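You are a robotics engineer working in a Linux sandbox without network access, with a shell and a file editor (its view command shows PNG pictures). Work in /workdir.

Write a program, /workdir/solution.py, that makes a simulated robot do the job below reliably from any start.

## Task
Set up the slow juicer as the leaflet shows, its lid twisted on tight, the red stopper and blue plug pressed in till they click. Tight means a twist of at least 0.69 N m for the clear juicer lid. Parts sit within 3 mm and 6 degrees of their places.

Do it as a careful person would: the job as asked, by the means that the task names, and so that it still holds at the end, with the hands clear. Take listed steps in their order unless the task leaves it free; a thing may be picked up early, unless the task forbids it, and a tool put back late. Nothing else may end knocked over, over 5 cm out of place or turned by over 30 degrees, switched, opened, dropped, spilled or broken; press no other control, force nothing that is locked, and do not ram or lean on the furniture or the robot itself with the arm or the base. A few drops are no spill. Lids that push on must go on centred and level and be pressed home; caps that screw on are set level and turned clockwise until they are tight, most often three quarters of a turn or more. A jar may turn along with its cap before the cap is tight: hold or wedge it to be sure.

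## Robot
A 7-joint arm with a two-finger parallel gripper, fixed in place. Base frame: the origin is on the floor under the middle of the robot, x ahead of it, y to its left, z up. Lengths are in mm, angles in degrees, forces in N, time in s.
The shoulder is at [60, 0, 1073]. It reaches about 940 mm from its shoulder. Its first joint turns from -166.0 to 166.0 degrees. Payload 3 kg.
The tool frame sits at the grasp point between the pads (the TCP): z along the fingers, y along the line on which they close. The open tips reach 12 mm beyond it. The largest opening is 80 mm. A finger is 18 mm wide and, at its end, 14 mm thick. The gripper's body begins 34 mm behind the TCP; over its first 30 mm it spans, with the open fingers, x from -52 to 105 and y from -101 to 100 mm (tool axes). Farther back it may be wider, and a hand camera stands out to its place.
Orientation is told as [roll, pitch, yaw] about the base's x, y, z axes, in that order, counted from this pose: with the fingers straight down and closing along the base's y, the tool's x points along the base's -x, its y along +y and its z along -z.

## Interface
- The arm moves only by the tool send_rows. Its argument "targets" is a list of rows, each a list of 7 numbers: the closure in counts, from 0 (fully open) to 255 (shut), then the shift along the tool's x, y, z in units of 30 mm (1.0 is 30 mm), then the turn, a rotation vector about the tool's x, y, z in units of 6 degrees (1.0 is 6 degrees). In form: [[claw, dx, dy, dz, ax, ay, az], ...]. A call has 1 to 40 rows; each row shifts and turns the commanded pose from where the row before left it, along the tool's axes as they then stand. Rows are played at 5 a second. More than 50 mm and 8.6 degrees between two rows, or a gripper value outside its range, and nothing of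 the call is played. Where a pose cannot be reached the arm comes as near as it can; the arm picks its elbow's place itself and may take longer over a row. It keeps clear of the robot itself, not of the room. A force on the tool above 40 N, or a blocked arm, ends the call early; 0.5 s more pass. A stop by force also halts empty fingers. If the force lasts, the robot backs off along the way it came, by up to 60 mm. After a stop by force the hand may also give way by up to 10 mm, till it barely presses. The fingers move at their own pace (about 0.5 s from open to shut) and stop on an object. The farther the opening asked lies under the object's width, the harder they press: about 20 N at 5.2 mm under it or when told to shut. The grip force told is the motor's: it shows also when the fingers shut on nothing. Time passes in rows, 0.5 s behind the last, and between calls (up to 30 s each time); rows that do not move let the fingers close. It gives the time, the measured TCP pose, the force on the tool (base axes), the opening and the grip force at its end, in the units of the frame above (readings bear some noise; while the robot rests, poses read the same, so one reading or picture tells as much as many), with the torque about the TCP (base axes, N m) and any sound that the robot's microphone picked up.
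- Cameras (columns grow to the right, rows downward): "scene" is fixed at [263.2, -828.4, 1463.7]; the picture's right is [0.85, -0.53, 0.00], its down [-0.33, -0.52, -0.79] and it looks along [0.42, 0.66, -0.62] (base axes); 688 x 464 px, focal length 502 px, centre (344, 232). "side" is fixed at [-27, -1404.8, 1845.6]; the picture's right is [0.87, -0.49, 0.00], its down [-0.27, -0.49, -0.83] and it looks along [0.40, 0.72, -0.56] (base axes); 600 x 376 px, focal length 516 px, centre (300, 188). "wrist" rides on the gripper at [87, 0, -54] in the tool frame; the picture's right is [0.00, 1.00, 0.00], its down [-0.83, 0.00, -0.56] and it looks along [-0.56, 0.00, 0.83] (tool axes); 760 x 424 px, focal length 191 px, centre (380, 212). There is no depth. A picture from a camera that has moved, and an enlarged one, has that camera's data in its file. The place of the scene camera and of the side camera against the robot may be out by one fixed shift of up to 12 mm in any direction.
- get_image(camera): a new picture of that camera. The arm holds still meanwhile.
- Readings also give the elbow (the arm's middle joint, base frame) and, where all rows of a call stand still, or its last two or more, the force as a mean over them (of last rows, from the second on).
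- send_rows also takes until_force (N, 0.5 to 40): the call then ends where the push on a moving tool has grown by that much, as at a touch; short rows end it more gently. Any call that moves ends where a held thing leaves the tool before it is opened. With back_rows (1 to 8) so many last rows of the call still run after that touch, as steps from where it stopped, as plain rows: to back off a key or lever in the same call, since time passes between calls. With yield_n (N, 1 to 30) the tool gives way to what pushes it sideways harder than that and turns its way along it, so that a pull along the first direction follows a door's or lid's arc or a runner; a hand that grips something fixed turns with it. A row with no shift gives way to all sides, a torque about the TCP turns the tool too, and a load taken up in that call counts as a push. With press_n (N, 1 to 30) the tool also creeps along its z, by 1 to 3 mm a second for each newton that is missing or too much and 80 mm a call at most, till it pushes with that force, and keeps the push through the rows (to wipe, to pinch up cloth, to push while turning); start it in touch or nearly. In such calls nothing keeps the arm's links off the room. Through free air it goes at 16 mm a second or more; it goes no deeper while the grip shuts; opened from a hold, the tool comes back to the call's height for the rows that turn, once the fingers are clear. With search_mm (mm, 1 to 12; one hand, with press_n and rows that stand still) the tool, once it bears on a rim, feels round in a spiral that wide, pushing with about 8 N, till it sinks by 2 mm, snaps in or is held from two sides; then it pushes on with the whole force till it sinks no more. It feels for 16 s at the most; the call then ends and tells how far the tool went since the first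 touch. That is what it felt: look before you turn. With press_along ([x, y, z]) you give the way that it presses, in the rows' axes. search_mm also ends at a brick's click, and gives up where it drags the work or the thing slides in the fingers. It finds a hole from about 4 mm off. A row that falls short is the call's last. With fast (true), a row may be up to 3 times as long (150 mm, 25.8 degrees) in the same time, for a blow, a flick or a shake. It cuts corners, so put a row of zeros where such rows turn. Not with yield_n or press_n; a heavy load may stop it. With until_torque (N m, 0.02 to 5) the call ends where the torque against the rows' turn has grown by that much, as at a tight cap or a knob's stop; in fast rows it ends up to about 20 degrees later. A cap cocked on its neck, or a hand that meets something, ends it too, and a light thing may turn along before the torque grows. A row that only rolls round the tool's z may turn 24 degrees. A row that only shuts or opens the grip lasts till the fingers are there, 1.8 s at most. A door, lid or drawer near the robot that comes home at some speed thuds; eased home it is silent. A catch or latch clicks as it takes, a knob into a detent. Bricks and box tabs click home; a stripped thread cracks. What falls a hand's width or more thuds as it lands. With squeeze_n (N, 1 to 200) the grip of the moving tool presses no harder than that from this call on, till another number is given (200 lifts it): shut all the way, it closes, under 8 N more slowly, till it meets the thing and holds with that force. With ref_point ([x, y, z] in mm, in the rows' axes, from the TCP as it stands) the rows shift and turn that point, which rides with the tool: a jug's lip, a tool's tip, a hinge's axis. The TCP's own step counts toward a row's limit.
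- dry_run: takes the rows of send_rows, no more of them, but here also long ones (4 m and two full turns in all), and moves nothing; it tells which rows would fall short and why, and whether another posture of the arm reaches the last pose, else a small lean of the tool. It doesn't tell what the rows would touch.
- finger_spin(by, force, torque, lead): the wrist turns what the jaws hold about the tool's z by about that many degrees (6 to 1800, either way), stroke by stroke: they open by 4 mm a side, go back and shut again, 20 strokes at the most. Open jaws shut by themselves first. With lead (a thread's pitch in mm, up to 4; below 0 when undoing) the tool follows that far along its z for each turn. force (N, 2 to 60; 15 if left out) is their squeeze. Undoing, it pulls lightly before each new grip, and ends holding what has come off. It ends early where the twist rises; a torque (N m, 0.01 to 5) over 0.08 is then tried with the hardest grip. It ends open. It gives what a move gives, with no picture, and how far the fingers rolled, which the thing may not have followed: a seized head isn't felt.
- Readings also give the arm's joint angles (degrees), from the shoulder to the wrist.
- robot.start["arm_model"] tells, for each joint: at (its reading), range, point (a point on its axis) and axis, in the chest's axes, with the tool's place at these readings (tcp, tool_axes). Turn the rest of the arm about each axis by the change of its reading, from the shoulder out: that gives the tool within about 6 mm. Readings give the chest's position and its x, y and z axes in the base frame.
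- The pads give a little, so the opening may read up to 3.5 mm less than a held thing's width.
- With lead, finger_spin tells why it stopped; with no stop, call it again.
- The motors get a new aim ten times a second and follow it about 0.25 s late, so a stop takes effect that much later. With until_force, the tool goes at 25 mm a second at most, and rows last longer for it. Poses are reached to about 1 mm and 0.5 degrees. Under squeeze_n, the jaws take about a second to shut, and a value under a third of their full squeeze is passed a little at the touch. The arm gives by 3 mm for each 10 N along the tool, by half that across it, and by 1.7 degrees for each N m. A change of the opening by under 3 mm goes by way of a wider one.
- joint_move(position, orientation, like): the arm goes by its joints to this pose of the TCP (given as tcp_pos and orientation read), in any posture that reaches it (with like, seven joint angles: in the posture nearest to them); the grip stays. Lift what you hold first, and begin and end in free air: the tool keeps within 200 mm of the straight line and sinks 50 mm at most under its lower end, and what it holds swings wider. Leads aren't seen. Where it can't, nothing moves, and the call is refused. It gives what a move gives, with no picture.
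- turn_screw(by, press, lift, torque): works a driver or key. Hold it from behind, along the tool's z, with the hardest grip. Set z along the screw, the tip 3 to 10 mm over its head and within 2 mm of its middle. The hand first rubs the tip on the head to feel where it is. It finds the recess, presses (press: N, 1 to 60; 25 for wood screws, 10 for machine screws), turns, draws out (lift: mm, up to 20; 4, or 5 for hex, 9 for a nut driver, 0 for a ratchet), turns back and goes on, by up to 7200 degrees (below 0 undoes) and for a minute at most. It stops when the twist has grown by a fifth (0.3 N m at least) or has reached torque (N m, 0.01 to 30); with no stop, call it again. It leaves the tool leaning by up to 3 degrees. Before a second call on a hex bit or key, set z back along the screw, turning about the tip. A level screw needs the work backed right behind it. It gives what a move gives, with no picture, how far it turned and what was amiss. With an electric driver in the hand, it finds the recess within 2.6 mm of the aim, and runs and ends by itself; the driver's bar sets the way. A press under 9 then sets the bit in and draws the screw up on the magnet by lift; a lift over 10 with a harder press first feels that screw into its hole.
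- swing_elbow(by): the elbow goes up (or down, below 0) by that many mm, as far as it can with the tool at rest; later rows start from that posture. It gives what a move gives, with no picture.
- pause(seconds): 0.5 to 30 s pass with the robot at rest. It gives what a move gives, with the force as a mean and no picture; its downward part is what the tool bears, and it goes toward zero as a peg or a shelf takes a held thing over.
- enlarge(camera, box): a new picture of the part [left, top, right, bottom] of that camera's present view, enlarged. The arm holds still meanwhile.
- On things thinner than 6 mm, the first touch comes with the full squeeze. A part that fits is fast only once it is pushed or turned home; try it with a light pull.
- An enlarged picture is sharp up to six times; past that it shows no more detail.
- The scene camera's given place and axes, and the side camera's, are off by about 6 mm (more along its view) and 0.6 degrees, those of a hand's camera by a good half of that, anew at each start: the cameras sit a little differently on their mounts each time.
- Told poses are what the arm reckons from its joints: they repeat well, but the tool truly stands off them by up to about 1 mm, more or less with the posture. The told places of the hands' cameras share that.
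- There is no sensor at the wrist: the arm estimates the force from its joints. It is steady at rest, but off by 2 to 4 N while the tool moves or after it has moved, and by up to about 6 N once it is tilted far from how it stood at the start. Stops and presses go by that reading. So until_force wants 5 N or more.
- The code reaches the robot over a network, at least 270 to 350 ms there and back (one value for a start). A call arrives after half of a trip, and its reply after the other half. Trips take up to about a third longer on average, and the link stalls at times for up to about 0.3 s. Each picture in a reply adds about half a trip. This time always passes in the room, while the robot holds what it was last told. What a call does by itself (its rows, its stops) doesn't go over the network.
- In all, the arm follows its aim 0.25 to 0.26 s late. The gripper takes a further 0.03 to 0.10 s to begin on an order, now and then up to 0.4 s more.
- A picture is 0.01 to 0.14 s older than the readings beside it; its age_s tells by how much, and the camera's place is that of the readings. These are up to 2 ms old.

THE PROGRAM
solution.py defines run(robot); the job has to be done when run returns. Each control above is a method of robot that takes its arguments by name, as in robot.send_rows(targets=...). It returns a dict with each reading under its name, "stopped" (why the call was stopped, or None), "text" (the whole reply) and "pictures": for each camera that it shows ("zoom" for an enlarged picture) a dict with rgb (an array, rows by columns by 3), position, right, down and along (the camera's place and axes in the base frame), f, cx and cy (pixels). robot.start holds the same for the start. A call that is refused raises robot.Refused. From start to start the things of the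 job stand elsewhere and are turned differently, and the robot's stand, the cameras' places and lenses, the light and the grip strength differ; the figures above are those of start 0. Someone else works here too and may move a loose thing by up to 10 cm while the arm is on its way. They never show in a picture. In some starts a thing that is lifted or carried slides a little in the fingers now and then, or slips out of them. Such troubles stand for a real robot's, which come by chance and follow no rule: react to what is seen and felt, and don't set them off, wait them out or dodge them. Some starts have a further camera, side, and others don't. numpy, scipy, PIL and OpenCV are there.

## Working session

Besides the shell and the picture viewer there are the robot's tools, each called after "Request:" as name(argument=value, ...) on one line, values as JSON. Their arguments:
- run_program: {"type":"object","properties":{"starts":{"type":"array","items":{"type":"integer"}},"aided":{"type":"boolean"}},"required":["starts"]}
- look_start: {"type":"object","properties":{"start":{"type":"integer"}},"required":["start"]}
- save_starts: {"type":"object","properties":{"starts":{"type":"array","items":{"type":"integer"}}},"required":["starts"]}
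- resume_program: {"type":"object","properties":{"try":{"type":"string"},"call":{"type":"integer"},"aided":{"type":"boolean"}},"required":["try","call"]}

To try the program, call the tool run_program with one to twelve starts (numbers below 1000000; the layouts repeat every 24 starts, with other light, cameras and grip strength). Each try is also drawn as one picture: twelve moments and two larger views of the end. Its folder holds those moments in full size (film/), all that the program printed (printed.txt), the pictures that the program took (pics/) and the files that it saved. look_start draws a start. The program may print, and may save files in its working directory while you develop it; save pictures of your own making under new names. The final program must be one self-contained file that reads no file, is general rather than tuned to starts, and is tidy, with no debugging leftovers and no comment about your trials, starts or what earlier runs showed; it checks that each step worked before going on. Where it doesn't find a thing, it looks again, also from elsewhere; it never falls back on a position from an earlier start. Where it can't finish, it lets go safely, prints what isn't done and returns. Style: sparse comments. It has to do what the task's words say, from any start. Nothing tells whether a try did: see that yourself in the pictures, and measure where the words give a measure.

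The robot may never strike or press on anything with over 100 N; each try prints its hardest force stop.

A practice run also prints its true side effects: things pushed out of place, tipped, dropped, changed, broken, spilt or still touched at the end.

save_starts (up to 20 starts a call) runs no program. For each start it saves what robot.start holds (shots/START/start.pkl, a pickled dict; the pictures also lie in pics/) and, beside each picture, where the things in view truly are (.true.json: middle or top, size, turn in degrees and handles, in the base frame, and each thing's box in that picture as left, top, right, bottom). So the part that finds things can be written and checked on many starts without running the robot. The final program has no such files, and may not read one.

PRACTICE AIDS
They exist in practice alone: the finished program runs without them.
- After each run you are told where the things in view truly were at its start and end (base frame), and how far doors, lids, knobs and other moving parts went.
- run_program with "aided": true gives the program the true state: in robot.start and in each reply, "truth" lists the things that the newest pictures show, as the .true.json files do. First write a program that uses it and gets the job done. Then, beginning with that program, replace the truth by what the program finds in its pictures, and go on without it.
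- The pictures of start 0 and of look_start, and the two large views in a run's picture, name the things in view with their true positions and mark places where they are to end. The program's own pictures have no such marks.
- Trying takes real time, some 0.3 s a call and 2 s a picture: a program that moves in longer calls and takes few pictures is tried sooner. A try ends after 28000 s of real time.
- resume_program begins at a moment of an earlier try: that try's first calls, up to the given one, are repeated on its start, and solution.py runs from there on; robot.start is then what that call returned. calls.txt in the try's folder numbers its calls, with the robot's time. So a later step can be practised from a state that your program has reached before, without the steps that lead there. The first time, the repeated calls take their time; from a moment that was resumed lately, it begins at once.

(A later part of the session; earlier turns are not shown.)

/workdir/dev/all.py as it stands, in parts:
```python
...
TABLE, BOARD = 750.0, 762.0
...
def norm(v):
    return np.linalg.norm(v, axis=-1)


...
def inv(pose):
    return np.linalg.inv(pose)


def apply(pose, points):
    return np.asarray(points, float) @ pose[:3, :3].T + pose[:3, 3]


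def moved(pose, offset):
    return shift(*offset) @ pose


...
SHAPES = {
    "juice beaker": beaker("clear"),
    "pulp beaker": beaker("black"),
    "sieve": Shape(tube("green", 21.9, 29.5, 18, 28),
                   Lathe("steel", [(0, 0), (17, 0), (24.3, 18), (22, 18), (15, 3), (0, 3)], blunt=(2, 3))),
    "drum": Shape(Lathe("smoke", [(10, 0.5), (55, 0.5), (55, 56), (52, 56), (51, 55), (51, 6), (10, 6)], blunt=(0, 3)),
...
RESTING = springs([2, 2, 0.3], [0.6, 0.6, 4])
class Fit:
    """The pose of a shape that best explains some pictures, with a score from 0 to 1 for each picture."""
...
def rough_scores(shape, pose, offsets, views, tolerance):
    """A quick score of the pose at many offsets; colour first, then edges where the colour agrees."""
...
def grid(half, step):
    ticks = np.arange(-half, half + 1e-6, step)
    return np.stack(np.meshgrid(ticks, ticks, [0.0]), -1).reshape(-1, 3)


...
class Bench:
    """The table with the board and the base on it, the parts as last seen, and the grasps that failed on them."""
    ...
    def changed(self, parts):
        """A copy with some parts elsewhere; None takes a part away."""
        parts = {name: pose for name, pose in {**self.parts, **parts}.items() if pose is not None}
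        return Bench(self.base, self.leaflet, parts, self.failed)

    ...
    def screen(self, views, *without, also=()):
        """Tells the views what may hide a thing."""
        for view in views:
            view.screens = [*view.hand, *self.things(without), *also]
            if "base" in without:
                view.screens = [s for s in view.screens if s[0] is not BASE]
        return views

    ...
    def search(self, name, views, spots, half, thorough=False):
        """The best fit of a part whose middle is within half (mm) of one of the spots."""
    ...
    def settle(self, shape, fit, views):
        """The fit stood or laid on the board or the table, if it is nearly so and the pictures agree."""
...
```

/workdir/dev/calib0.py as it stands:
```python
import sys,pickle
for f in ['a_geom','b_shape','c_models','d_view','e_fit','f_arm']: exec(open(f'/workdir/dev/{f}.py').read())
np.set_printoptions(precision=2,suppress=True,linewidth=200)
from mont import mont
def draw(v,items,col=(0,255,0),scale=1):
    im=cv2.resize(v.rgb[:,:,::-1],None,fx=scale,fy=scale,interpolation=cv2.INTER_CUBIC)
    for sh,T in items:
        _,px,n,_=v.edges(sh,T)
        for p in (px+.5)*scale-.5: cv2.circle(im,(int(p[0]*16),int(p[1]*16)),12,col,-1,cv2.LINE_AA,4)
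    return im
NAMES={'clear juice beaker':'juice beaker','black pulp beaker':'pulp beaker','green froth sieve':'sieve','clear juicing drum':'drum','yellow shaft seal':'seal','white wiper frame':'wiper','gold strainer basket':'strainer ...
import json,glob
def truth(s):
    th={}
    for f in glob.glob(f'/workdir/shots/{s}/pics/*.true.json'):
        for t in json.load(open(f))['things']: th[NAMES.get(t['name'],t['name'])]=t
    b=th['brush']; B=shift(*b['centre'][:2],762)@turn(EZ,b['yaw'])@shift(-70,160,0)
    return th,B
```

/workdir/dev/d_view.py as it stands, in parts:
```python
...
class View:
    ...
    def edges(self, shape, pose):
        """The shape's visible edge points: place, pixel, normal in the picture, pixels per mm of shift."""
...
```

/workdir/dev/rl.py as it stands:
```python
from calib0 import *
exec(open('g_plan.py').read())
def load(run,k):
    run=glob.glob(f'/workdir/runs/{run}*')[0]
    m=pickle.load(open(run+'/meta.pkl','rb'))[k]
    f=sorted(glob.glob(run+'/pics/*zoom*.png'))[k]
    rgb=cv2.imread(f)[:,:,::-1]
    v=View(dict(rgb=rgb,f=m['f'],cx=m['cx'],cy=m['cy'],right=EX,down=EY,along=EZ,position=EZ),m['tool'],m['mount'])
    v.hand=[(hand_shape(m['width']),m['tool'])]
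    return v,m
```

View /workdir/pics/a.png

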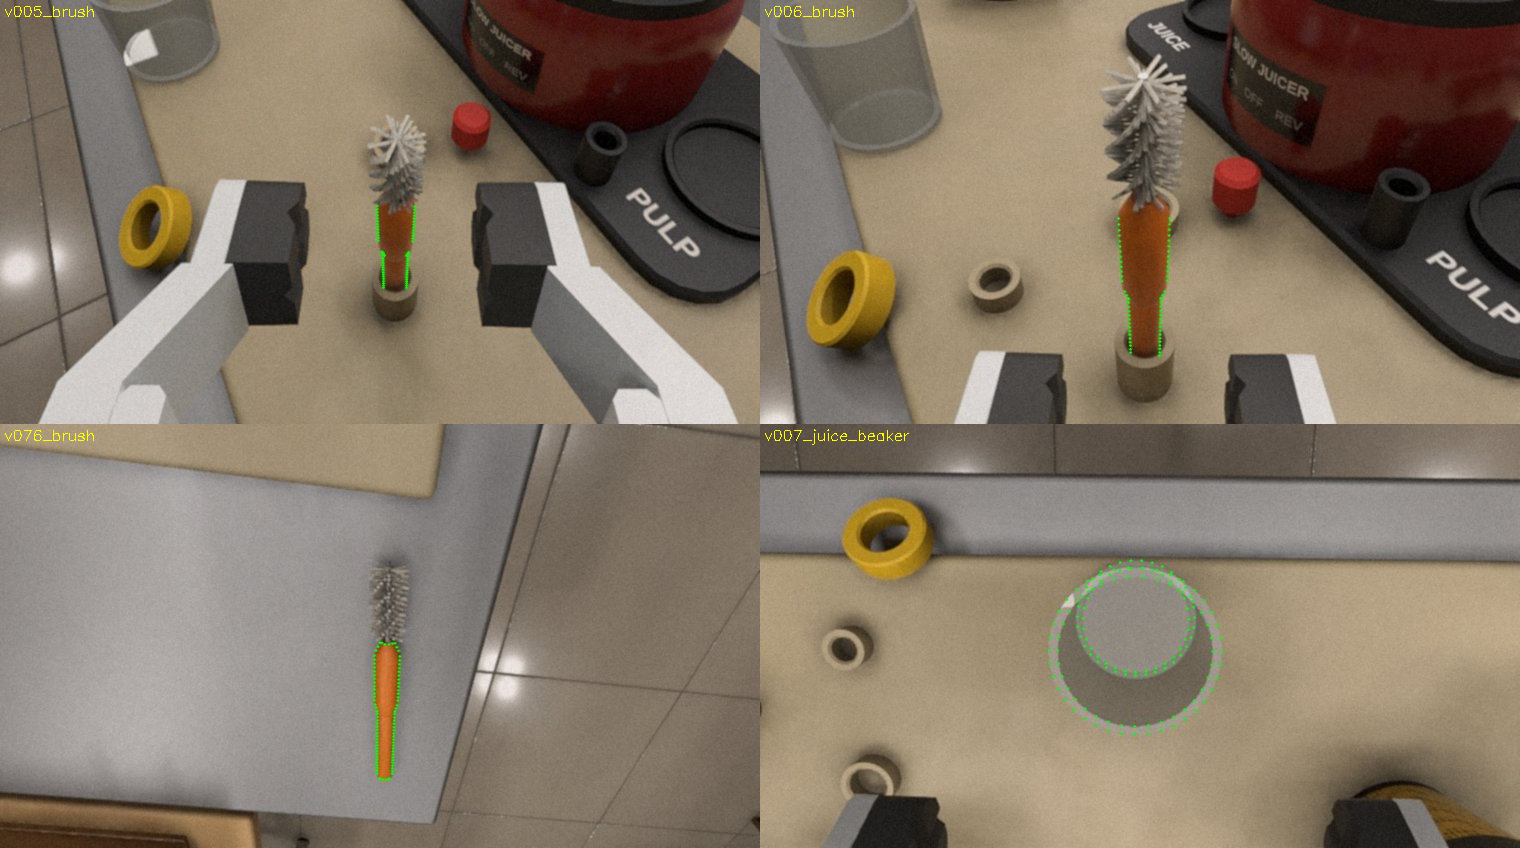

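```bash
cd /workdir/dev; cat c_models.py; cat t33.py; cat t34.py; cat z_debug.py
```

```text
# ---------------------------------------------------------------- the parts

def tube(colour, inner, outer, low, high, at=(0, 0)):
    return Lathe(colour, [(inner, low), (outer, low), (outer, high), (inner, high)], at)


def beaker(colour):
    return Shape(Lathe(colour, [(0, 0), (25.8, 0), (29, 58), (26, 58), (23, 4.2), (0, 4.2)]))


def plug(colour, stem, head):
    return Shape(Lathe(colour, [(0, 0), (stem - 1.4, 0), (stem, 1.4), (stem, 8), (head, 8), (head, 22),
                                (head - 2, 24), (0, 24)], blunt=(2, 3)))


def plate_outline(x, y, r, z):
    corners = [(x - r, y - r), (r - x, y - r), (r - x, r - y), (x - r, r - y)]
    path = [(cx + r * np.cos(a), cy + r * np.sin(a), z) for k, (cx, cy) in enumerate(corners)
            for a in np.radians(np.linspace(90 * k, 90 * k + 90, 7))]
    return Wire(path + path[:1])


def strut(colour, degrees):
    return Block(colour, (45, -4, 6), (49.5, 4, 54), turn(EZ, degrees), sharp=True)


SHAPES = {
    "juice beaker": beaker("clear"),
    "pulp beaker": beaker("black"),
    "sieve": Shape(tube("green", 21.9, 29.5, 18, 28),
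                   Lathe("steel", [(0, 0), (17, 0), (24.3, 18), (22, 18), (15, 3), (0, 3)], blunt=(2, 3))),
    "drum": Shape(Lathe("smoke", [(10, 0.5), (55, 0.5), (55, 56), (52, 56), (51, 55), (51, 6), (10, 6)], blunt=(0, 3)),
                  marks=(Block("black", (-102, -10, 18), (-54, 10, 34)), tube("black", 5.4, 9, 34, 42, (-88, 0)),
                         Block("grey", (54, -17, 16), (102, 17, 34)), tube("grey", 8.7, 12.5, 34, 42, (86, 0))),
                  period=360),
    "stopper": plug("red", 4.9, 9),
    "plug": plug("blue", 7.8, 12),
    "seal": Shape(Lathe("yellow", [(11, 0), (16, 0), (17, 0.9), (17, 11), (16, 12), (11, 12), (9.9, 11), (9.9, 0.9)],
                        blunt=(0, 1))),
    "wiper": Shape(tube("white", 44.5, 49.8, 0, 6),
                   Lathe("white", [(44.5, 54), (49.8, 54), (49.8, 64), (45.4, 64), (44.5, 63)], blunt=(3,)),
                   marks=(strut("white", 0), strut("red", 90), strut("white", 180), strut("red", 270)), period=180),
    "strainer": Shape(tube("black", 39.9, 43.7, 60, 76), tube("black", 17.8, 32.9, 0, 4.3),
                      Lathe("gold", [(30.2, 4.3), (32.8, 4.3), (42.9, 60), (40, 60)], blunt=(1, 2, 3))),
    "auger": Shape(Lathe("brown", [(0, 0), (23.4, 0), (27, 44), (12, 64), (12, 84), (10, 86), (0, 86)])),
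    "lid": Shape(tube("black", 55.6, 59.4, 0, 14),
                 Lathe("smoke", [(51, 14), (55, 14), (55, 46.2), (24, 46.2), (24, 95.2), (23, 96), (21, 96), (21, 42.5),
                                 (51, 42.5)], blunt=(0, 1, 5, 8))),
    "hopper": Shape(Lathe("red", [(24.5, 0), (28.2, 0), (28.2, 16.8), (45.9, 30), (45.9, 42), (41.9, 42), (41.9, 30),
                                  (26.5, 18), (22, 18), (21, 17), (21, 14), (24.5, 14)], blunt=(8,))),
    "pusher": Shape(Lathe("black", [(0, 0), (19.8, 0), (20, 38.5), (25, 38.5), (25, 43.2), (13, 43.2), (13, 75),
                                    (10, 78), (0, 78)]), lying=82),
    "brush": Shape(Lathe("orange", [(0, 0), (3.6, 0), (4.5, 1), (4.5, 44), (6, 50), (6, 76), (3, 82), (0, 82)],
                         blunt=(2, 3, 4, 5)),
                   Lathe(None, [(0, 85), (7.8, 85), (7.8, 113), (0, 113)], blunt=(1, 2)), step=2),
}
BASE = Shape(Lathe("black", [(0, 79), (61.2, 79), (61.2, 88.5), (57.8, 88.5), (55.8, 86.4), (55.8, 80), (0, 80)]),
             Lathe("red", [(0, 6), (66.2, 6), (66.2, 46), (62, 79), (0, 79)], blunt=(2, 3)),
             Lathe("black", [(0, 80), (9.5, 80), (9.5, 95), (8, 96.5), (0, 96.5)]),
             Lathe("steel", [(0, 96.5), (6.6, 96.5), (6.6, 113), (4.4, 116), (0, 116)], blunt=(1,)),
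             Lathe("steel", [(0, 80), (3.8, 80), (3.8, 85.5), (0, 85.5)], (0, 32)),
             tube("black", 27, 30, 6, 12, (-101, 0)), tube("black", 27, 30, 6, 12, (101, 0)),
             tube("black", 6.4, 8.5, 6, 34, (68, -54)),
             plate_outline(137.5, 67.5, 25, 6), period=360)
BRUSH_STAND = shift(70, -160, 0)
HOLDERS = Shape(tube("wood", 6.4, 8.8, 0, 22, (70, -160)), tube("wood", 8.5, 12, 0, 9, (12, -124)),
                tube("wood", 5.5, 9, 0, 9, (14, -187)))
LEAFLET = Shape(Block("white", (-210, 0, 0), (210, 2, 297), turn(EX, -30), sharp=True), period=360, step=10)


from rl import *
import time
np.set_printoptions(precision=1)
M=pickle.load(open(glob.glob(f'/workdir/runs/{sys.argv[1]}*')[0]+'/meta.pkl','rb')); m=M[int(sys.argv[2])]; name=sys.argv[3]
bench=Bench(m['base'],m['leaflet'],m['parts']); B=m['base']
if len(sys.argv)>4: bench.parts[name]=M[int(sys.argv[4])]['parts'][name]
P=bench.parts[name]; q=inv(B)@P; print('B',q[:3,3],'axis',q[:3,2],m['loose'][:2])
room=Room(bench,name); rows=[]
for H in holds(name):
    own,hold=H.cost,H.pose
    picks=P@SPINS@hold; offs=ways_in(picks); path=np.repeat(picks[:,None],5,1); path[...,:3,3]+=offs
    ef=strain(path).max(1); g=room.gaps(path.reshape(-1,4,4),H.width+8,H.width).reshape(36,5,-1).min(1)
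    viol=np.maximum(np.array([0.6, 1, 1, 1, 1, 1.5, 1.5, 1, 3, 5])-g,0).sum(1)+20*np.maximum(ef-1,0)+100*(picks[:,2,2]>-0.1)
    k=viol.argmin(); rows.append((viol[k],own,angle(hold[:3,2],-EZ),angle(picks[k,:3,2],-EZ),ef[k],g[k],strain(path)[k],posture(picks[k])[:4],(inv(B)@picks[k])[:3,2]))
for r in sorted(rows,key=lambda r:r[0])[:6]: print('  viol %.1f own %.1f hold %.0f lean %.0f effort %.2f'%r[:5],r[5],r[6],np.array(r[7]),r[8])
t=time.time(); mv=plan_aside(bench,name,m['loose']); print(mv.cost,mv.name,time.time()-t)
from rl import *
import time
M=pickle.load(open(glob.glob(f'/workdir/runs/{sys.argv[1]}*')[0]+'/meta.pkl','rb')); m=M[int(sys.argv[2])]
bench=Bench(m['base'],m['leaflet'],m['parts']); loose=list(m['loose']); B=m['base']
for n in list(loose):
    for k in range(6):
        t=time.time(); mv=plan_next(bench,n,loose)
        print(n,'->',mv.name,mv.final,round(mv.cost,1),mv.name and round(angle(mv.hold.pose[:3,2],-EZ)),mv.name and (inv(B)@mv.goal)[:3,2:].T.round(1).tolist(),round(time.time()-t,1),flush=True)
        if mv.name is None or mv.final: break
        bench.parts[mv.name]=mv.goal
    bench.parts[n]=seat_of(bench,n); loose.remove(n)


_LOG=open('log.txt','w'); _SHOTS=[]; _N=[0]
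np.set_printoptions(precision=1,suppress=True,linewidth=200)
def dbg(*a):
    print(*[round(float(x),2) if isinstance(x,(float,np.floating)) else x for x in a],file=_LOG,flush=True)
def dbg_reply(arm,r):
    _N[0]=r.get('t',0)
    extra=[l for l in r.get('text','').split('\n') if l.strip() and not any(l.startswith(k) for k in ('t:','tcp_pos','orientation','ft_force','torque:','grip_width','gripper_force','joint angles','elbow','chest','joints allow'))]
    dbg('    .',r.get('t'),'p',r['tcp_pos'],'F',r['ft_force'],'T',r.get('torque'),'w',r['grip_width'],r['gripper_force'],'|',' / '.join(extra)[:300])
def dbg_pose(P,ref):
    q=inv(ref)@P
    return f"d={q[:3,3]} tilt={angle(q[:3,2],EZ):.1f} yaw={heading(q[:3,0]):.1f}"
def dbg_view(tag,v,items=()):
    import pickle
    im=v.rgb[:,:,::-1].copy()
    for sh,T in items:
        for p in v.edges(sh,T)[1]: cv2.circle(im,(int(p[0]*16),int(p[1]*16)),12,(0,255,0),-1,cv2.LINE_AA,4)
    n=f"v{len(_SHOTS):03d}_{tag.replace(' ','_')}"; _SHOTS.append(n)
    cv2.imwrite(n+'.jpg',im,[1,85])
    dbg('  view',n,'#',getattr(v,'number',None))
_META=[]
def dbg_meta(job,v):
    import pickle
    _META.append(dict(tool=v.tool,mount=job.arm.mount,f=v.f,cx=v.centre[0]+.5,cy=v.centre[1]+.5,width=job.arm.width,held=job.held,in_hand=job.in_hand,t=_N[0],
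        base=job.bench and job.bench.base,leaflet=job.bench and job.bench.leaflet,parts=job.bench and dict(job.bench.parts),loose=list(job.loose)))
    pickle.dump(_META,open('meta.pkl','wb')); v.number=len(_META)-1
def dbg_resume(robot,run,k):
    import pickle
    m=pickle.load(open(f'/workdir/runs/{run}/meta.pkl','rb'))[k]
    job=Job(robot); job.bench=Bench(m['base'],m['leaflet'],m['parts']); job.arm.mount=m['mount']; job.loose=m['loose']
    job.held,job.in_hand=m['held'],m['in_hand']; job.arm.claw=255. if m['held'] else max(0.,255*(1-job.arm.width/80))
    return job
def dbg_scene(robot,tag,point,half=60,cam='scene'):
    v=View(robot.get_image(camera=cam)['pictures'][cam]); x,y=v.project(np.array(point))[0]
    z=robot.enlarge(camera=cam,box=[int(x-half),int(y-half*.67),int(x+half),int(y+half*.67)])['pictures']['zoom']
    dbg_view(tag,View(z))
```

```bash
cd /workdir/dev; cat > /tmp/t.py <<'E'
from rl import *
import time
np.set_printoptions(precision=2,suppress=True)
run='039_start59'
v,m=load(run,107); B=m['base']; bench=Bench(B,m['leaflet'],m['parts']); sh=SHAPES['brush']; P=m['parts']['brush']
def show(t,f): 
    q=inv(B)@f.pose; print(t,round(f.score,2),'mid',apply(q,sh.middle),'axis',q[:3,2],'low',apply(q,sh.hull)[:,2].min())
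print('noted',apply(inv(B)@P,sh.middle),(inv(B)@P)[:3,2],apply(inv(B)@P,sh.hull)[:,2].min())
vs=bench.screen([v],'brush')
off=grid(10,2); st=moved(P,off[rough_scores(sh,P,off,vs,1.5).argmax()])
for s in (P,st):
    f=Fit(sh,s,vs,4); show('free',f); show('settled',bench.settle(sh,f,vs))
views=[load(run,k)[0] for k in (109,110)]
for w in views: print(w.eye, w.f)
t=time.time(); f=bench.changed({'brush':None}).search('brush',views,P[:3,3]+grid(100,100),50,True); show('search',f); print(time.time()-t)
print(sh.lying, sh.size, sh.radius, sh.core.size, sh.core is sh, sh.middle)
E
PYTHONPATH=. python3 /tmp/t.py; cat b_shape.py | sed -n 150,221p
```

```text
        s = np.arange(step / 2, run[-1], step)
        p, q = (np.stack([np.interp(s + ds, run, c) for c in self.path.T], 1) for ds in (0, 0.1))
        yield p, unit(q - p), np.tile(EZ, (len(p), 1))

    def outlines(self, eye, step):
        return ()

    def skin(self, step):
        return ()

    def distance(self, points):
        return np.full(len(points), np.inf)


class Shape:
    """A rigid thing made of solids, with its origin at the middle of its foot.

    The solids are round about the axis; marks are not, and repeat after period degrees.
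    """

    def __init__(self, *solids, marks=(), period=0, lying=90, step=None):
        self.solids, self.period, self.lying = solids + tuple(marks), period, lying
        cloud = np.vstack([p for s in self.solids for p, *_ in (*s.skin(6), *s.creases(6))])
        self.height, self.radius = cloud[:, 2].max(), norm(cloud[:, :2]).max()
        self.middle = self.height / 2 * EZ
        self.size = norm(cloud - self.middle).max()
        self.step = step or min(self.size / 9, 5)
        self.fixed = [c for s in self.solids for c in s.creases(self.step)]
        patches = [(p, n, s.colour) for s in self.solids for p, n in s.skin(1.4 * self.step)]
        self.cloud = np.vstack([c[0] for c in patches + self.fixed])
        self.hull = self.cloud[ConvexHull(self.cloud).vertices]
        patches = [p for p in patches if p[2] in COLOURS]
        if patches:
            order = np.random.default_rng(0).permutation(sum(len(p[0]) for p in patches))[:500]
            self.skin, self.normals = (np.vstack([p[i] for p in patches])[order] for i in (0, 1))
            self.colours = np.concatenate([[c] * len(p) for p, _, c in patches])[order]
            self.main_colour = max(sorted(set(self.colours)), key=list(self.colours).count)
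        self.core = Shape(*solids, lying=lying) if marks else self
        self.marks = Marks(self, *marks) if marks else None

    def hides(self, points, eye):
        hidden = np.zeros(len(points), bool)
        for solid in self.solids:
            if solid.solid:
                hidden |= solid.hides(points, eye)
        return hidden

    def edges(self, eye):
        """Points and tangents of the edges seen from a point."""
        parts = self.fixed + [c for s in self.solids for c in s.outlines(eye, self.step)]
        points, tangents, normals = (np.vstack([c[i] for c in parts]) for i in range(3))
        seen = ~self.hides(points + 0.25 * normals, eye)
        return points[seen], tangents[seen]

    def patches(self, eye, most):
        """Points of the surface seen from a point, and their colours."""
        index = np.flatnonzero((unit(eye - self.skin) * self.normals).sum(1) > 0.3)[:2 * most]
        index = index[~self.hides(self.skin[index] + 0.25 * self.normals[index], eye)][:most]
        return self.skin[index], self.colours[index]

    def distance(self, points):
        return np.min([s.distance(points) for s in self.solids], axis=0)


class Marks(Shape):
    """Only the marks of a shape, hidden by the whole of it."""

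    def __init__(self, whole, *marks):
        super().__init__(*marks, step=3)
        self.hides = whole.hides

Traceback (most recent call last):
  File "/tmp/t.py", line 1, in <module>
    from rl import *
  File "/workdir/dev/rl.py", line 1, in <module>
    from calib0 import *
  File "/workdir/dev/calib0.py", line 2, in <module>
    for f in ['a_geom','b_shape','c_models','d_view','e_fit','f_arm']: exec(open(f'/workdir/dev/{f}.py').read())
                                                                       ~~~~^^^^^^^^^^^^^^^^^^^^^^^^^^^^^^^^^^^^^
  File "<string>", line 5, in <module>
ModuleNotFoundError: No module named 'cv2'
```

```bash
cd /workdir/dev; python3 s.py 039_start50 -v 375 425 -r | cut -c1-330
```

```text
. 376.9 p [579.5, 339.4, 933.1] F [-0.3, -0.5, 0.6] w 32.5 27.1 |
travel err d=[-2.8 -0.1 0.2] tilt=0.1 yaw=-0.7 strain 0.04 elbow [ 5.1 -7.5 0.3] [26.6, 19.5, 5.5, 115.8, 9.8, 39.2, -61.5]
in hand 0.7 0.71 [1.] tool [-0. -0.6 0. ] d=[ 0.3 -0.5 -0. ] tilt=1.7 yaw=-0.0
host 0.33 [0.6] d=[ 0.1 -0.1 -0. ] tilt=0.0 yaw=0.0
view v034_seal_hover # 45
. 380.6 p [579.0, 337.8, 890.2] F [1.1, 1.1, -0.1] w 32.5 27.4 |
. 382.9 p [578.1, 336.1, 880.5] F [0.6, 0.0, 0.6] w 32.5 26.8 |
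set in d=[-1.2 0.1 12.6] tilt=0.0 yaw=-0.2
. 384.1 p [578.1, 336.1, 880.7] F [0.6, -0.3, 0.9] w 42.4 0.1 | 
. 386.0 p [578.1, 329.4, 924.7] F [-1.3, 0.1, 0.0] w 42.4 0.2 |
seated seal 1.34 [0.8] d=[-0.1 -0. 5. ] tilt=16.6 yaw=-0.0
view v035_seal_seated # 46
. 389.6 p [508.2, 267.3, 1091.8] F [-0.4, 0.3, 0.2] w 42.4 0.0 |
travel err d=[ 0.5 -0. 0.2] tilt=0.3 yaw=0.1 strain 0.0 elbow [-1. 2.3 -0.4] [25.3, -5.5, 5.3, 121.9, 0.8, 63.3, -14.7]
seated again seal [1.5 1.3] d=[-0.1 -0.2 5.1] tilt=16.9 yaw=0.0
view v036_seal_again # 47
. 393.2 p [579.0, 338.6, 917.5] F [0.8, 0.2, 0.5] w 21.5 0.1 |
travel err d=[ 0.1 0.3 -0.5] tilt=0.3 yaw=-0.3 strain 0.0 elbow [ 4.6 -6.7 -0. ] [29.0, 23.0, 4.4, 111.0, -2.6, 46.3, 1.5]
. 399.1 p [579.8, 338.3, 872.7] F [-1.5, -0.6, 0.9] w 21.5 0.0 | stops so far: 1, the hardest at 40 N / stopped in row 25: the force on the tool passed its limit at 40 N (the readings are from after the stop); the commanded pose i
press seal 0.7
. 401.0 p [578.8, 339.0, 917.8] F [0.6, 0.3, 0.5] w 21.5 0.0 | stops so far: 1, the hardest at 40 N
seated seal 1.35 [0.7] d=[-0.2 0.2 0.2] tilt=0.4 yaw=-0.0
view v037_seal_seated # 48
. 405.5 p [213.1, 563.7, 1091.2] F [0.9, 0.3, 0.5] w 21.5 0.1 | stops so far: 1, the hardest at 40 N
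travel err d=[-0.1 0.1 0.8] tilt=0.3 yaw=-0.0 strain 0.0 elbow [12.8 -2.6 -0.1] [49.1, 6.0, 26.8, 108.8, -3.2, 65.8, 32.1]
. 407.4 p [213.3, 563.7, 1091.1] F [-0.5, 0.1, -0.8] w 21.5 0.1 | stops so far: 1, the hardest at 40 N
MOVE wiper True 1.85 0.0 23.3 t 407.4
. 413.6 p [236.1, 618.4, 912.6] F [0.4, 0.7, 1.2] w 23.4 0.2 | stops so far: 1, the hardest at 40 N
travel err d=[ 0.6 -0.2 -0.6] tilt=0.3 yaw=-0.1 strain 0.0 elbow [20. -5.8 -0.8] [64.7, 27.2, 10.3, 105.6, -6.6, 47.8, -86.4]
confirm wiper [1.3] [1.] d=[-0.4 -0.1 -0. ] tilt=0.2 yaw=-0.1
view v038_wiper # 50
. 417.0 p [235.6, 618.6, 870.2] F [-0.1, -0.2, -0.2] w 23.4 0.0 | stops so far: 1, the hardest at 40 N
confirm wiper [1.3 1.3] [1. 1.] d=[-0. -0. 0.] tilt=0.0 yaw=-0.0
view v039_wiper # 51
. 418.9 p [235.5, 617.8, 860.3] F [-0.4, 0.0, 0.1] w 23.4 0.0 | stops so far: 1, the hardest at 40 N
. 421.2 p [236.2, 618.5, 825.2] F [0.2, 0.0, 0.1] w 23.4 0.1 | stops so far: 1, the hardest at 40 N
grasp err d=[ 0.4 -0.2 0.3] tilt=0.1 yaw=0.3
. 422.5 p [236.1, 618.4, 825.5] F [0.1, -0.2, 0.5] w 4.4 26.7 |  / stops so far: 1, the hardest at 40 N
. 424.1 p [236.1, 618.7, 860.2] F [-0.6, -0.8, -1.0] w 4.4 27.1 | stops so far: 1, the hardest at 40 N
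```

```bash
cd /workdir/dev; PYTHONPATH=.:$PYTHONPATH python3 /tmp/t.py; cat f_arm.py
```

```text
noted [-499.56 -219.65   -4.09] [ 1.   0.1 -0. ] -11.9283792847428
free 0.79 mid [-503.61 -222.54  -13.  ] axis [ 1.    0.09 -0.  ] low -20.824410592504044
settled 0.79 mid [-503.61 -222.54  -13.  ] axis [ 1.    0.09 -0.  ] low -20.824410592504044
free 0.74 mid [-503.3  -222.5   -12.37] axis [1.   0.09 0.01] low -19.92487954747207
settled 0.74 mid [-503.3  -222.5   -12.37] axis [1.   0.09 0.01] low -19.92487954747207
[ 512.23  360.3  1147.27] 303.2
[ 511.13  358.52 1147.82] 303.2
search 0.39 mid [-500.94 -216.59   42.72] axis [-0.25  0.12  0.96] low -12.54102855054212
1.450143814086914
90 56.6344418176784 7.8 56.6344418176784 True [ 0.   0.  56.5]
# ---------------------------------------------------------------- the arm

DOWN = frame(np.diag([-1.0, 1.0, -1.0]))
MOUNT = frame(np.array([[0, 1, 0], [-0.8272, 0, -0.5619], [-0.5619, 0, 0.8272]]).T, (87, 0, -53))
SHOULDER = np.array([60.0, 0.0, 1073.0])
UPPER_ARM, FOREARM, WRIST_OFFSET, WRIST_TO_TCP = 326.6, 392.8, 88.0, 207.0


def posture(tools):
    """Stretch (mm), the three wrist angles, and wrist and elbow places for tool poses, with the elbow up."""
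    z = tools[..., :3, 2]
    hub = tools[..., :3, 3] - WRIST_TO_TCP * z - SHOULDER
    forearm = unit(hub * [1, 1, 0])
    level = np.cross(EZ, forearm)
    for _ in range(8):
        hinge, along = unit(np.cross(forearm, z)), (forearm * z).sum(-1, keepdims=True)
        side = np.where(((hinge * level).sum(-1, keepdims=True) < -0.3) & (along > 0.87), -1, 1)
        link = side * unit(forearm - along * z)
        wrist = hub - WRIST_OFFSET * link
        stretch, out = norm(wrist), unit(wrist * [1, 1, 0])
        cos = (stretch ** 2 + FOREARM ** 2 - UPPER_ARM ** 2) / (2 * stretch * FOREARM)
        pitch = (np.arcsin(wrist[..., 2] / stretch) - np.arccos(np.clip(cos, -1, 1)))[..., None]
        forearm = unit(forearm + out * np.cos(pitch - 0.2116) + EZ * np.sin(pitch - 0.2116))
    hinge, level = side * unit(np.cross(forearm, z)), np.cross(EZ, out)
    roll = np.degrees(np.arctan2((np.cross(level, hinge) * forearm).sum(-1), (level * hinge).sum(-1)))
    bend = side[..., 0] * np.degrees(np.arccos(np.clip((forearm * z).sum(-1), -1, 1)))
    spin = np.degrees(np.arctan2((link * tools[..., :3, 1]).sum(-1), -(link * tools[..., :3, 0]).sum(-1)))
    elbow = wrist - FOREARM * (out * np.cos(pitch) + EZ * np.sin(pitch))
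    return stretch, roll, bend, wrap(spin + 45) - 45, wrist + SHOULDER, elbow + SHOULDER


def strain(tools):
    """0 for an easy posture, 1 at the limit of what the arm does well."""
    stretch, roll, bend, spin, _, _ = posture(tools)
    return np.max([(stretch - 660) / 56, (330 - stretch) / 80, (np.abs(roll) - 60) / 50,
                   np.maximum((40 - bend) / 55, 0) ** 0.6, (np.abs(spin + 45) - 120) / 34], axis=0)


def aimed(position, yaw, lean=(0, 0)):
    """A tool pose: fingers down, turned by yaw, then their tips swung toward lean (x, y in degrees)."""
    tip = Rotation.from_rotvec(np.radians([lean[1], -lean[0], 0])).as_matrix()
    return frame(tip @ (turn(EZ, yaw) @ DOWN)[:3, :3], position)


def attitude(tool):
    """Yaw, counted on the side that the wrist can turn through, and lean of a tool pose."""
    z = tool[:3, 2]
    upright = swing(z, -EZ) @ tool
    outward = heading(tool[:3, 3] - SHOULDER)
    _, roll, _, spin, _, _ = posture(tool)
    near = outward - spin - roll * 0.85
    return near + wrap(heading(-upright[:3, 0]) - near), unit(z[:2]) * angle(z, -EZ)


def between(a, b, step=40.0, degrees=8.0):
    """Poses along the straight way from a to b, without a."""
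    (yaw_a, lean_a), (yaw_b, lean_b) = attitude(a), attitude(b)
    if turn_between(a, b) < 20:
        yaw_b = yaw_a + wrap(yaw_b - yaw_a)
    yawed, leaned = abs(yaw_b - yaw_a), norm(lean_b - lean_a)
    skew = np.sin(np.radians(max(norm(lean_a), norm(lean_b))))
    swept = np.sqrt(yawed ** 2 + leaned ** 2 + 2 * skew * yawed * leaned)
    count = int(max(1, np.ceil(norm(b[:3, 3] - a[:3, 3]) / step), np.ceil(swept / degrees)))
    return [aimed(a[:3, 3] + s * (b[:3, 3] - a[:3, 3]), yaw_a + s * (yaw_b - yaw_a), lean_a + s * (lean_b - lean_a))
            for s in np.arange(1, count + 1) / count]


class Arm:
    def __init__(self, robot):
        self.robot, self.claw, self.mount, self.heard = robot, 0.0, MOUNT, ""
        self.note(robot.start)

    def note(self, reply):
        """Takes over the readings of a reply; False if something stopped the call."""
        self.reply = reply
        dbg_reply(self, reply)  #D
        self.tool = frame(Rotation.from_euler("xyz", reply["orientation"], degrees=True).as_matrix(),
                          reply["tcp_pos"]) @ DOWN
        self.force, self.width = np.array(reply["ft_force"]), reply["grip_width"]
        self.heard += str(reply.get("heard") or "")
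        return not reply["stopped"]

    def play(self, steps, **options):
        """Plays steps (shift in mm and turn in degrees, tool axes) on from the commanded pose."""
        rows = [[self.claw, *map(float, np.divide(step, [30, 30, 30, 6, 6, 6]))] for step in steps]
        return self.note(self.robot.send_rows(targets=rows, **options))

    def follow(self, poses, **options):
        for first in range(0, len(poses), 40):
            steps = [inv(a) @ b for a, b in zip([self.tool, *poses[first:]], poses[first:first + 40])]
            if not self.play([[*s[:3, 3], *Rotation.from_matrix(s[:3, :3]).as_rotvec(degrees=True)] for s in steps],
                             **options):
                return False
        return True

    def go(self, goal, step=40.0, **options):
        return self.follow(between(self.tool, goal, step, min(8.0, step)), **options)

    def nudge(self, offset, count=1):
        """Shifts the commanded pose (base axes), whether or not the tool has kept up with it."""
        return self.play([[*offset @ self.tool[:3, :3] / count, 0, 0, 0]] * count)

    def feel(self, goal, step, force, slack):
        """Moves until a touch, and on with more force if that came early; gives the mm still to go."""
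        for limit in (force, force + 4):
            self.go(goal, step, until_force=limit)
            left = norm(goal[:3, 3] - self.tool[:3, 3])
            if left < slack:
                break
        return left

    def straighten(self):
        """Brings the arm back to its elbow-up posture with the tool where it is."""
        _, roll, bend, spin, wrist, elbow = posture(self.tool)
        joints, outward = self.reply["joint angles"], heading(wrist - SHOULDER)
        if abs(joints[4] - roll) > 70 or abs(joints[0] - outward) > 25:
            pitch = 90 - angle(elbow - SHOULDER, (wrist - SHOULDER) * [1, 1, 0])
            like = [outward, pitch - 14.6, 0, joints[3], float(roll), float(bend), float(spin)]
            with contextlib.suppress(self.robot.Refused):
                self.note(self.robot.joint_move(position=self.reply["tcp_pos"], orientation=self.reply["orientation"],
                                                like=like))
        if norm(self.reply["elbow"] - elbow) > 70:
            with contextlib.suppress(self.robot.Refused):
                self.note(self.robot.swing_elbow(by=float(max(elbow[2] - self.reply["elbow"][2], 10))))

    def set_claw(self, opening):
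        self.claw = float(np.clip(255 * (1 - opening / 80), 0, 255))

    def grip(self, opening, **options):
        self.set_claw(opening)
        self.follow([self.tool], **options)

    def look(self, points=None):
        """A picture from the hand camera, enlarged on the points."""
        box = [141, 0, 619, 267]
        if points is not None:
            q = apply(inv(self.tool @ self.mount), points)
            pixels = np.clip([380, 212] + 191 * q[:, :2] / np.maximum(q[:, 2:], 10), 0, [760, 424])
            zoom = np.clip((np.array([760, 424]) / (np.ptp(pixels, axis=0) + 8)).min(), 1, 6)
            half = np.array([380, 212]) / zoom
            middle = np.clip((pixels.min(0) + pixels.max(0)) / 2, half, [760, 424] - half)
            box = [int(round(v)) for v in (*middle - half, *middle + half)]
        return View(self.robot.enlarge(camera="wrist", box=box)["pictures"]["zoom"], self.tool, self.mount)
```

```bash
cd /workdir/dev; cat > /tmp/t.py <<'E'
from rl import *
import time
np.set_printoptions(precision=2,suppress=True)
run='039_start59'
v,m=load(run,107); B=m['base']; bench=Bench(B,m['leaflet'],m['parts']); sh=SHAPES['brush']; P=m['parts']['brush']
def show(t,f): 
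    q=inv(B)@f.pose; print(t,round(f.score,2),'mid',apply(q,sh.middle),'foot',q[:3,3],'axis',q[:3,2],'low',apply(q,sh.hull)[:,2].min())
print('truth',apply(inv(B),np.array([477,430,756.])))
vs=bench.screen([v],'brush')
f=Fit(sh,P,vs,4); show('free',f)
ray=apply(f.pose,sh.middle)-v.eye; print(norm(ray))
for z in (-8,-6,-4):
    rise=BOARD+z-apply(f.pose,sh.middle)[2]
    g=Fit(sh,moved(f.pose,ray*rise/ray[2]),vs,3,RESTING); show(z,g)
    if z==-6:
        im=v.rgb[:,:,::-1].copy(); im=cv2.resize(im,None,fx=4,fy=4,interpolation=cv2.INTER_CUBIC)
        pts=v.edges(sh,g.pose)[1]
        for p in pts: cv2.circle(im,(int((p[0]+.5)*4),int((p[1]+.5)*4)),1,(0,255,0),-1)
        c=((pts.mean(0))*4).astype(int); cv2.imwrite('/workdir/pics/a.png',np.ascontiguousarray(np.rot90(im[max(c[1]-650,0):c[1]+350,c[0]-150:c[0]+150])))
E
PYTHONPATH=.:$PYTHONPATH python3 /tmp/t.py; cat d_view.py | sed -n 1,131p
```

```text
truth [-500.35 -221.66   -6.01]
free 0.79 mid [-503.61 -222.54  -13.  ] foot [-559.9  -227.37  -12.89] axis [ 1.    0.09 -0.  ] low -20.824410592504044
235.5071193861219
-8 0.68 mid [-500.   -222.17   -8.05] foot [-556.29 -227.02   -8.1 ] axis [1.   0.09 0.  ] low -15.73209071586632
-6 0.6 mid [-500.19 -222.17   -6.03] foot [-556.48 -227.01   -5.97] axis [ 1.    0.09 -0.  ] low -13.797625696237835
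-4 0.55 mid [-499.24 -222.07   -4.03] foot [-555.53 -226.9    -3.98] axis [ 1.    0.09 -0.  ] low -11.796067143505496
# ---------------------------------------------------------------- pictures

def within(values, limits, softness):
    return np.clip(0.5 + np.minimum(values - limits[0], limits[1] - values) / softness, 0, 1)


class View:
    """One picture with its camera, prepared for edge and colour look-ups."""

    def __init__(self, picture, tool=None, mount=None):
        self.rgb, self.f, self.tool = np.ascontiguousarray(picture["rgb"]), picture["f"], tool
        self.centre = np.array([picture["cx"], picture["cy"]]) - 0.5
        axes = np.array([picture["right"], picture["down"], picture["along"]], float).T
        self.pose = frame(axes, picture["position"]) if tool is None else tool @ mount
        self.error = 8.0 if tool is None else 0.5
        self.limit = np.array(self.rgb.shape[1::-1]) - 1
        self.hand, self.screens, self.maps = [], [], {}
        tone = cv2.GaussianBlur(np.sqrt(self.rgb.astype(np.float32) + 12), (0, 0), 1.0)
        gx, gy = cv2.Scharr(tone, -1, 1, 0) / 32, cv2.Scharr(tone, -1, 0, 1) / 32
        tensor = np.dstack([(gx * gx).sum(2), (gx * gy).sum(2), (gy * gy).sum(2)])
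        noise = np.quantile(tensor[::3, ::3, 0] + tensor[::3, ::3, 2], 0.3)
        self.tensor = tensor / np.float32(max(noise, 2e-4))

    @property
    def eye(self):
        return self.pose[:3, 3]

    def project(self, points):
        q = (points - self.eye) @ self.pose[:3, :3]
        depth = np.maximum(q[..., 2], 1e-3)
        return self.centre + self.f * q[..., :2] / depth[..., None], depth

    def inside(self, pixels, margin=2):
        return ((pixels > margin) & (pixels < self.limit - margin)).all(-1)

    def cells(self, points):
        """Row and column of each point, and whether it is in the picture."""
        pixels = self.project(points)[0]
        at = np.clip(pixels + 0.5, 0, self.limit).astype(int)
        return at[..., 1], at[..., 0], self.inside(pixels)

    def unscreened(self, points):
        free = np.ones(len(points), bool)
        if len(points):
            rays = unit(points - self.eye)
            for shape, pose in self.screens:
                offset = apply(pose, shape.middle) - self.eye
                if norm(np.cross(rays, offset)).min() < shape.size:
                    back = inv(pose)
                    free &= ~shape.hides(apply(back, points), apply(back, self.eye))
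        return free

    def colour(self, name):
        """How well each pixel agrees with a colour, from 0 to 1."""
        if "hsv" not in self.maps:
            smooth = cv2.GaussianBlur(self.rgb, (0, 0), 1.0).astype(np.float32)
            hsv = cv2.cvtColor(smooth + 3, cv2.COLOR_RGB2HSV)
            hsv[..., 0], hsv[..., 2] = wrap(hsv[..., 0] - 140) + 140, hsv[..., 2] / np.quantile(hsv[::4, ::4, 2], 0.8)
            self.maps["hsv"] = hsv.astype(np.float16)
        if name not in self.maps:
            agree = 1.0
            for channel, (limits, softness) in enumerate(zip(COLOURS[name], (6, 0.08, 0.12))):
                if limits:
                    agree = agree * within(self.maps["hsv"][..., channel].astype(np.float32), limits, softness)
            self.maps[name] = agree.astype(np.float16)
        return self.maps[name]

    def edge_distance(self):
        """Pixels to the nearest edge, for each of eight edge directions."""
        if "edges" not in self.maps:
            xx, xy, yy = np.moveaxis(self.tensor, 2, 0)
            size, way = np.minimum(np.hypot(xx - yy, 2 * xy) ** 0.5 * 50, 2e4), np.arctan2(2 * xy, xx - yy) / 2
            edges = cv2.Canny((size * np.cos(way)).astype(np.int16), (size * np.sin(way)).astype(np.int16),
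                              130, 220, L2gradient=True) > 0
            gaps = [cv2.distanceTransform(np.uint8(~edges | (np.abs(wrap(way - k * np.pi / 8, np.pi)) > 0.33)),
                                          cv2.DIST_L2, 3) for k in range(8)]
            self.maps["edges"] = np.minimum(gaps, 250).astype(np.float16)
        return self.maps["edges"]

    def edges(self, shape, pose):
        """The shape's visible edge points: place, pixel, normal in the picture, pixels per mm of shift."""
        points, tangents = shape.edges(apply(inv(pose), self.eye))
        points, tangents = apply(pose, points), tangents @ pose[:3, :3].T
        pixels, depth = self.project(points)
        run = self.project(points + 0.1 * tangents)[0] - pixels
        keep = self.inside(pixels) & (norm(run) * depth / self.f > 0.02) & self.unscreened(points)
        points, pixels, depth, normals = points[keep], pixels[keep], depth[keep], unit(run[keep, ::-1] * [-1, 1])
        slope = np.c_[normals * self.f, -((pixels - self.centre) * normals).sum(1)] / depth[:, None]
        return points, pixels, normals, slope @ self.pose[:3, :3].T

    def crossings(self, pixels, normals, reach):
        """Strength (0 to 1) and exact offset of the picture's edges along each normal."""
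        steps = np.arange(-reach - 1, reach + 2)
        at = (pixels[:, None] + steps[:, None] * normals[:, None]).astype(np.float32)
        xx, xy, yy = np.moveaxis(cv2.remap(self.tensor, at, None, cv2.INTER_LINEAR), 2, 0)
        nx, ny = normals[:, :1], normals[:, 1:]
        across = np.maximum(xx * nx * nx + 2 * xy * nx * ny + yy * ny * ny, 0)
        size = np.sqrt(across)
        low, mid, high = size[:, :-2], size[:, 1:-1], size[:, 2:]
        power = np.maximum(across - 6 * (xx + yy - across), 0)[:, 1:-1]
        strength = np.where((mid > low) & (mid >= high), power / (power + 16), 0)
        return strength, steps[1:-1] + np.clip(0.5 * (low - high) / np.minimum(low + high - 2 * mid, -1e-6), -0.5, 0.5)

    def hues(self, shape, pose, offsets, most=70):
        """Colour agreement, and the share of the shape in view, for each offset of the pose."""
        points, colours = shape.patches(apply(inv(pose), self.eye), most)
        points = apply(pose, points)
        free = self.unscreened(points)
        rows, columns, inside = self.cells(points + offsets[:, None])
        inside = inside & free
        agree = np.zeros(inside.shape)
        for name in set(colours):
            mine = colours == name
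            agree[:, mine] = self.colour(name)[rows[:, mine], columns[:, mine]]
        seen = inside.sum(1)
        return (agree * inside).sum(1) / np.maximum(seen, 1), seen / max(len(points), 1)

    def outlines(self, shape, pose, offsets, tolerance, most=80):
        """How nearly the shape's edges lie on picture edges of their direction, for each offset of the pose."""
        points, _, normals, slope = self.edges(shape, pose)
        if len(points) < 6:
            return np.zeros(len(offsets))
        pick = np.linspace(0, len(points) - 1, min(most, len(points))).astype(int)
        way = np.round(np.arctan2(normals[pick, 1], normals[pick, 0]) * 8 / np.pi).astype(int)
        rows, columns, inside = self.cells(points[pick] + offsets[:, None])
        width = max(tolerance * np.median(norm(slope)), 1.5)
        near, cross = (np.exp(-0.5 * (self.edge_distance()[k % 8, rows, columns].astype(np.float32) / width) ** 2)
                       for k in (way, way + 4))
        return ((near - 0.4 * cross) * inside).sum(1) / (inside.sum(1) + 4)
```

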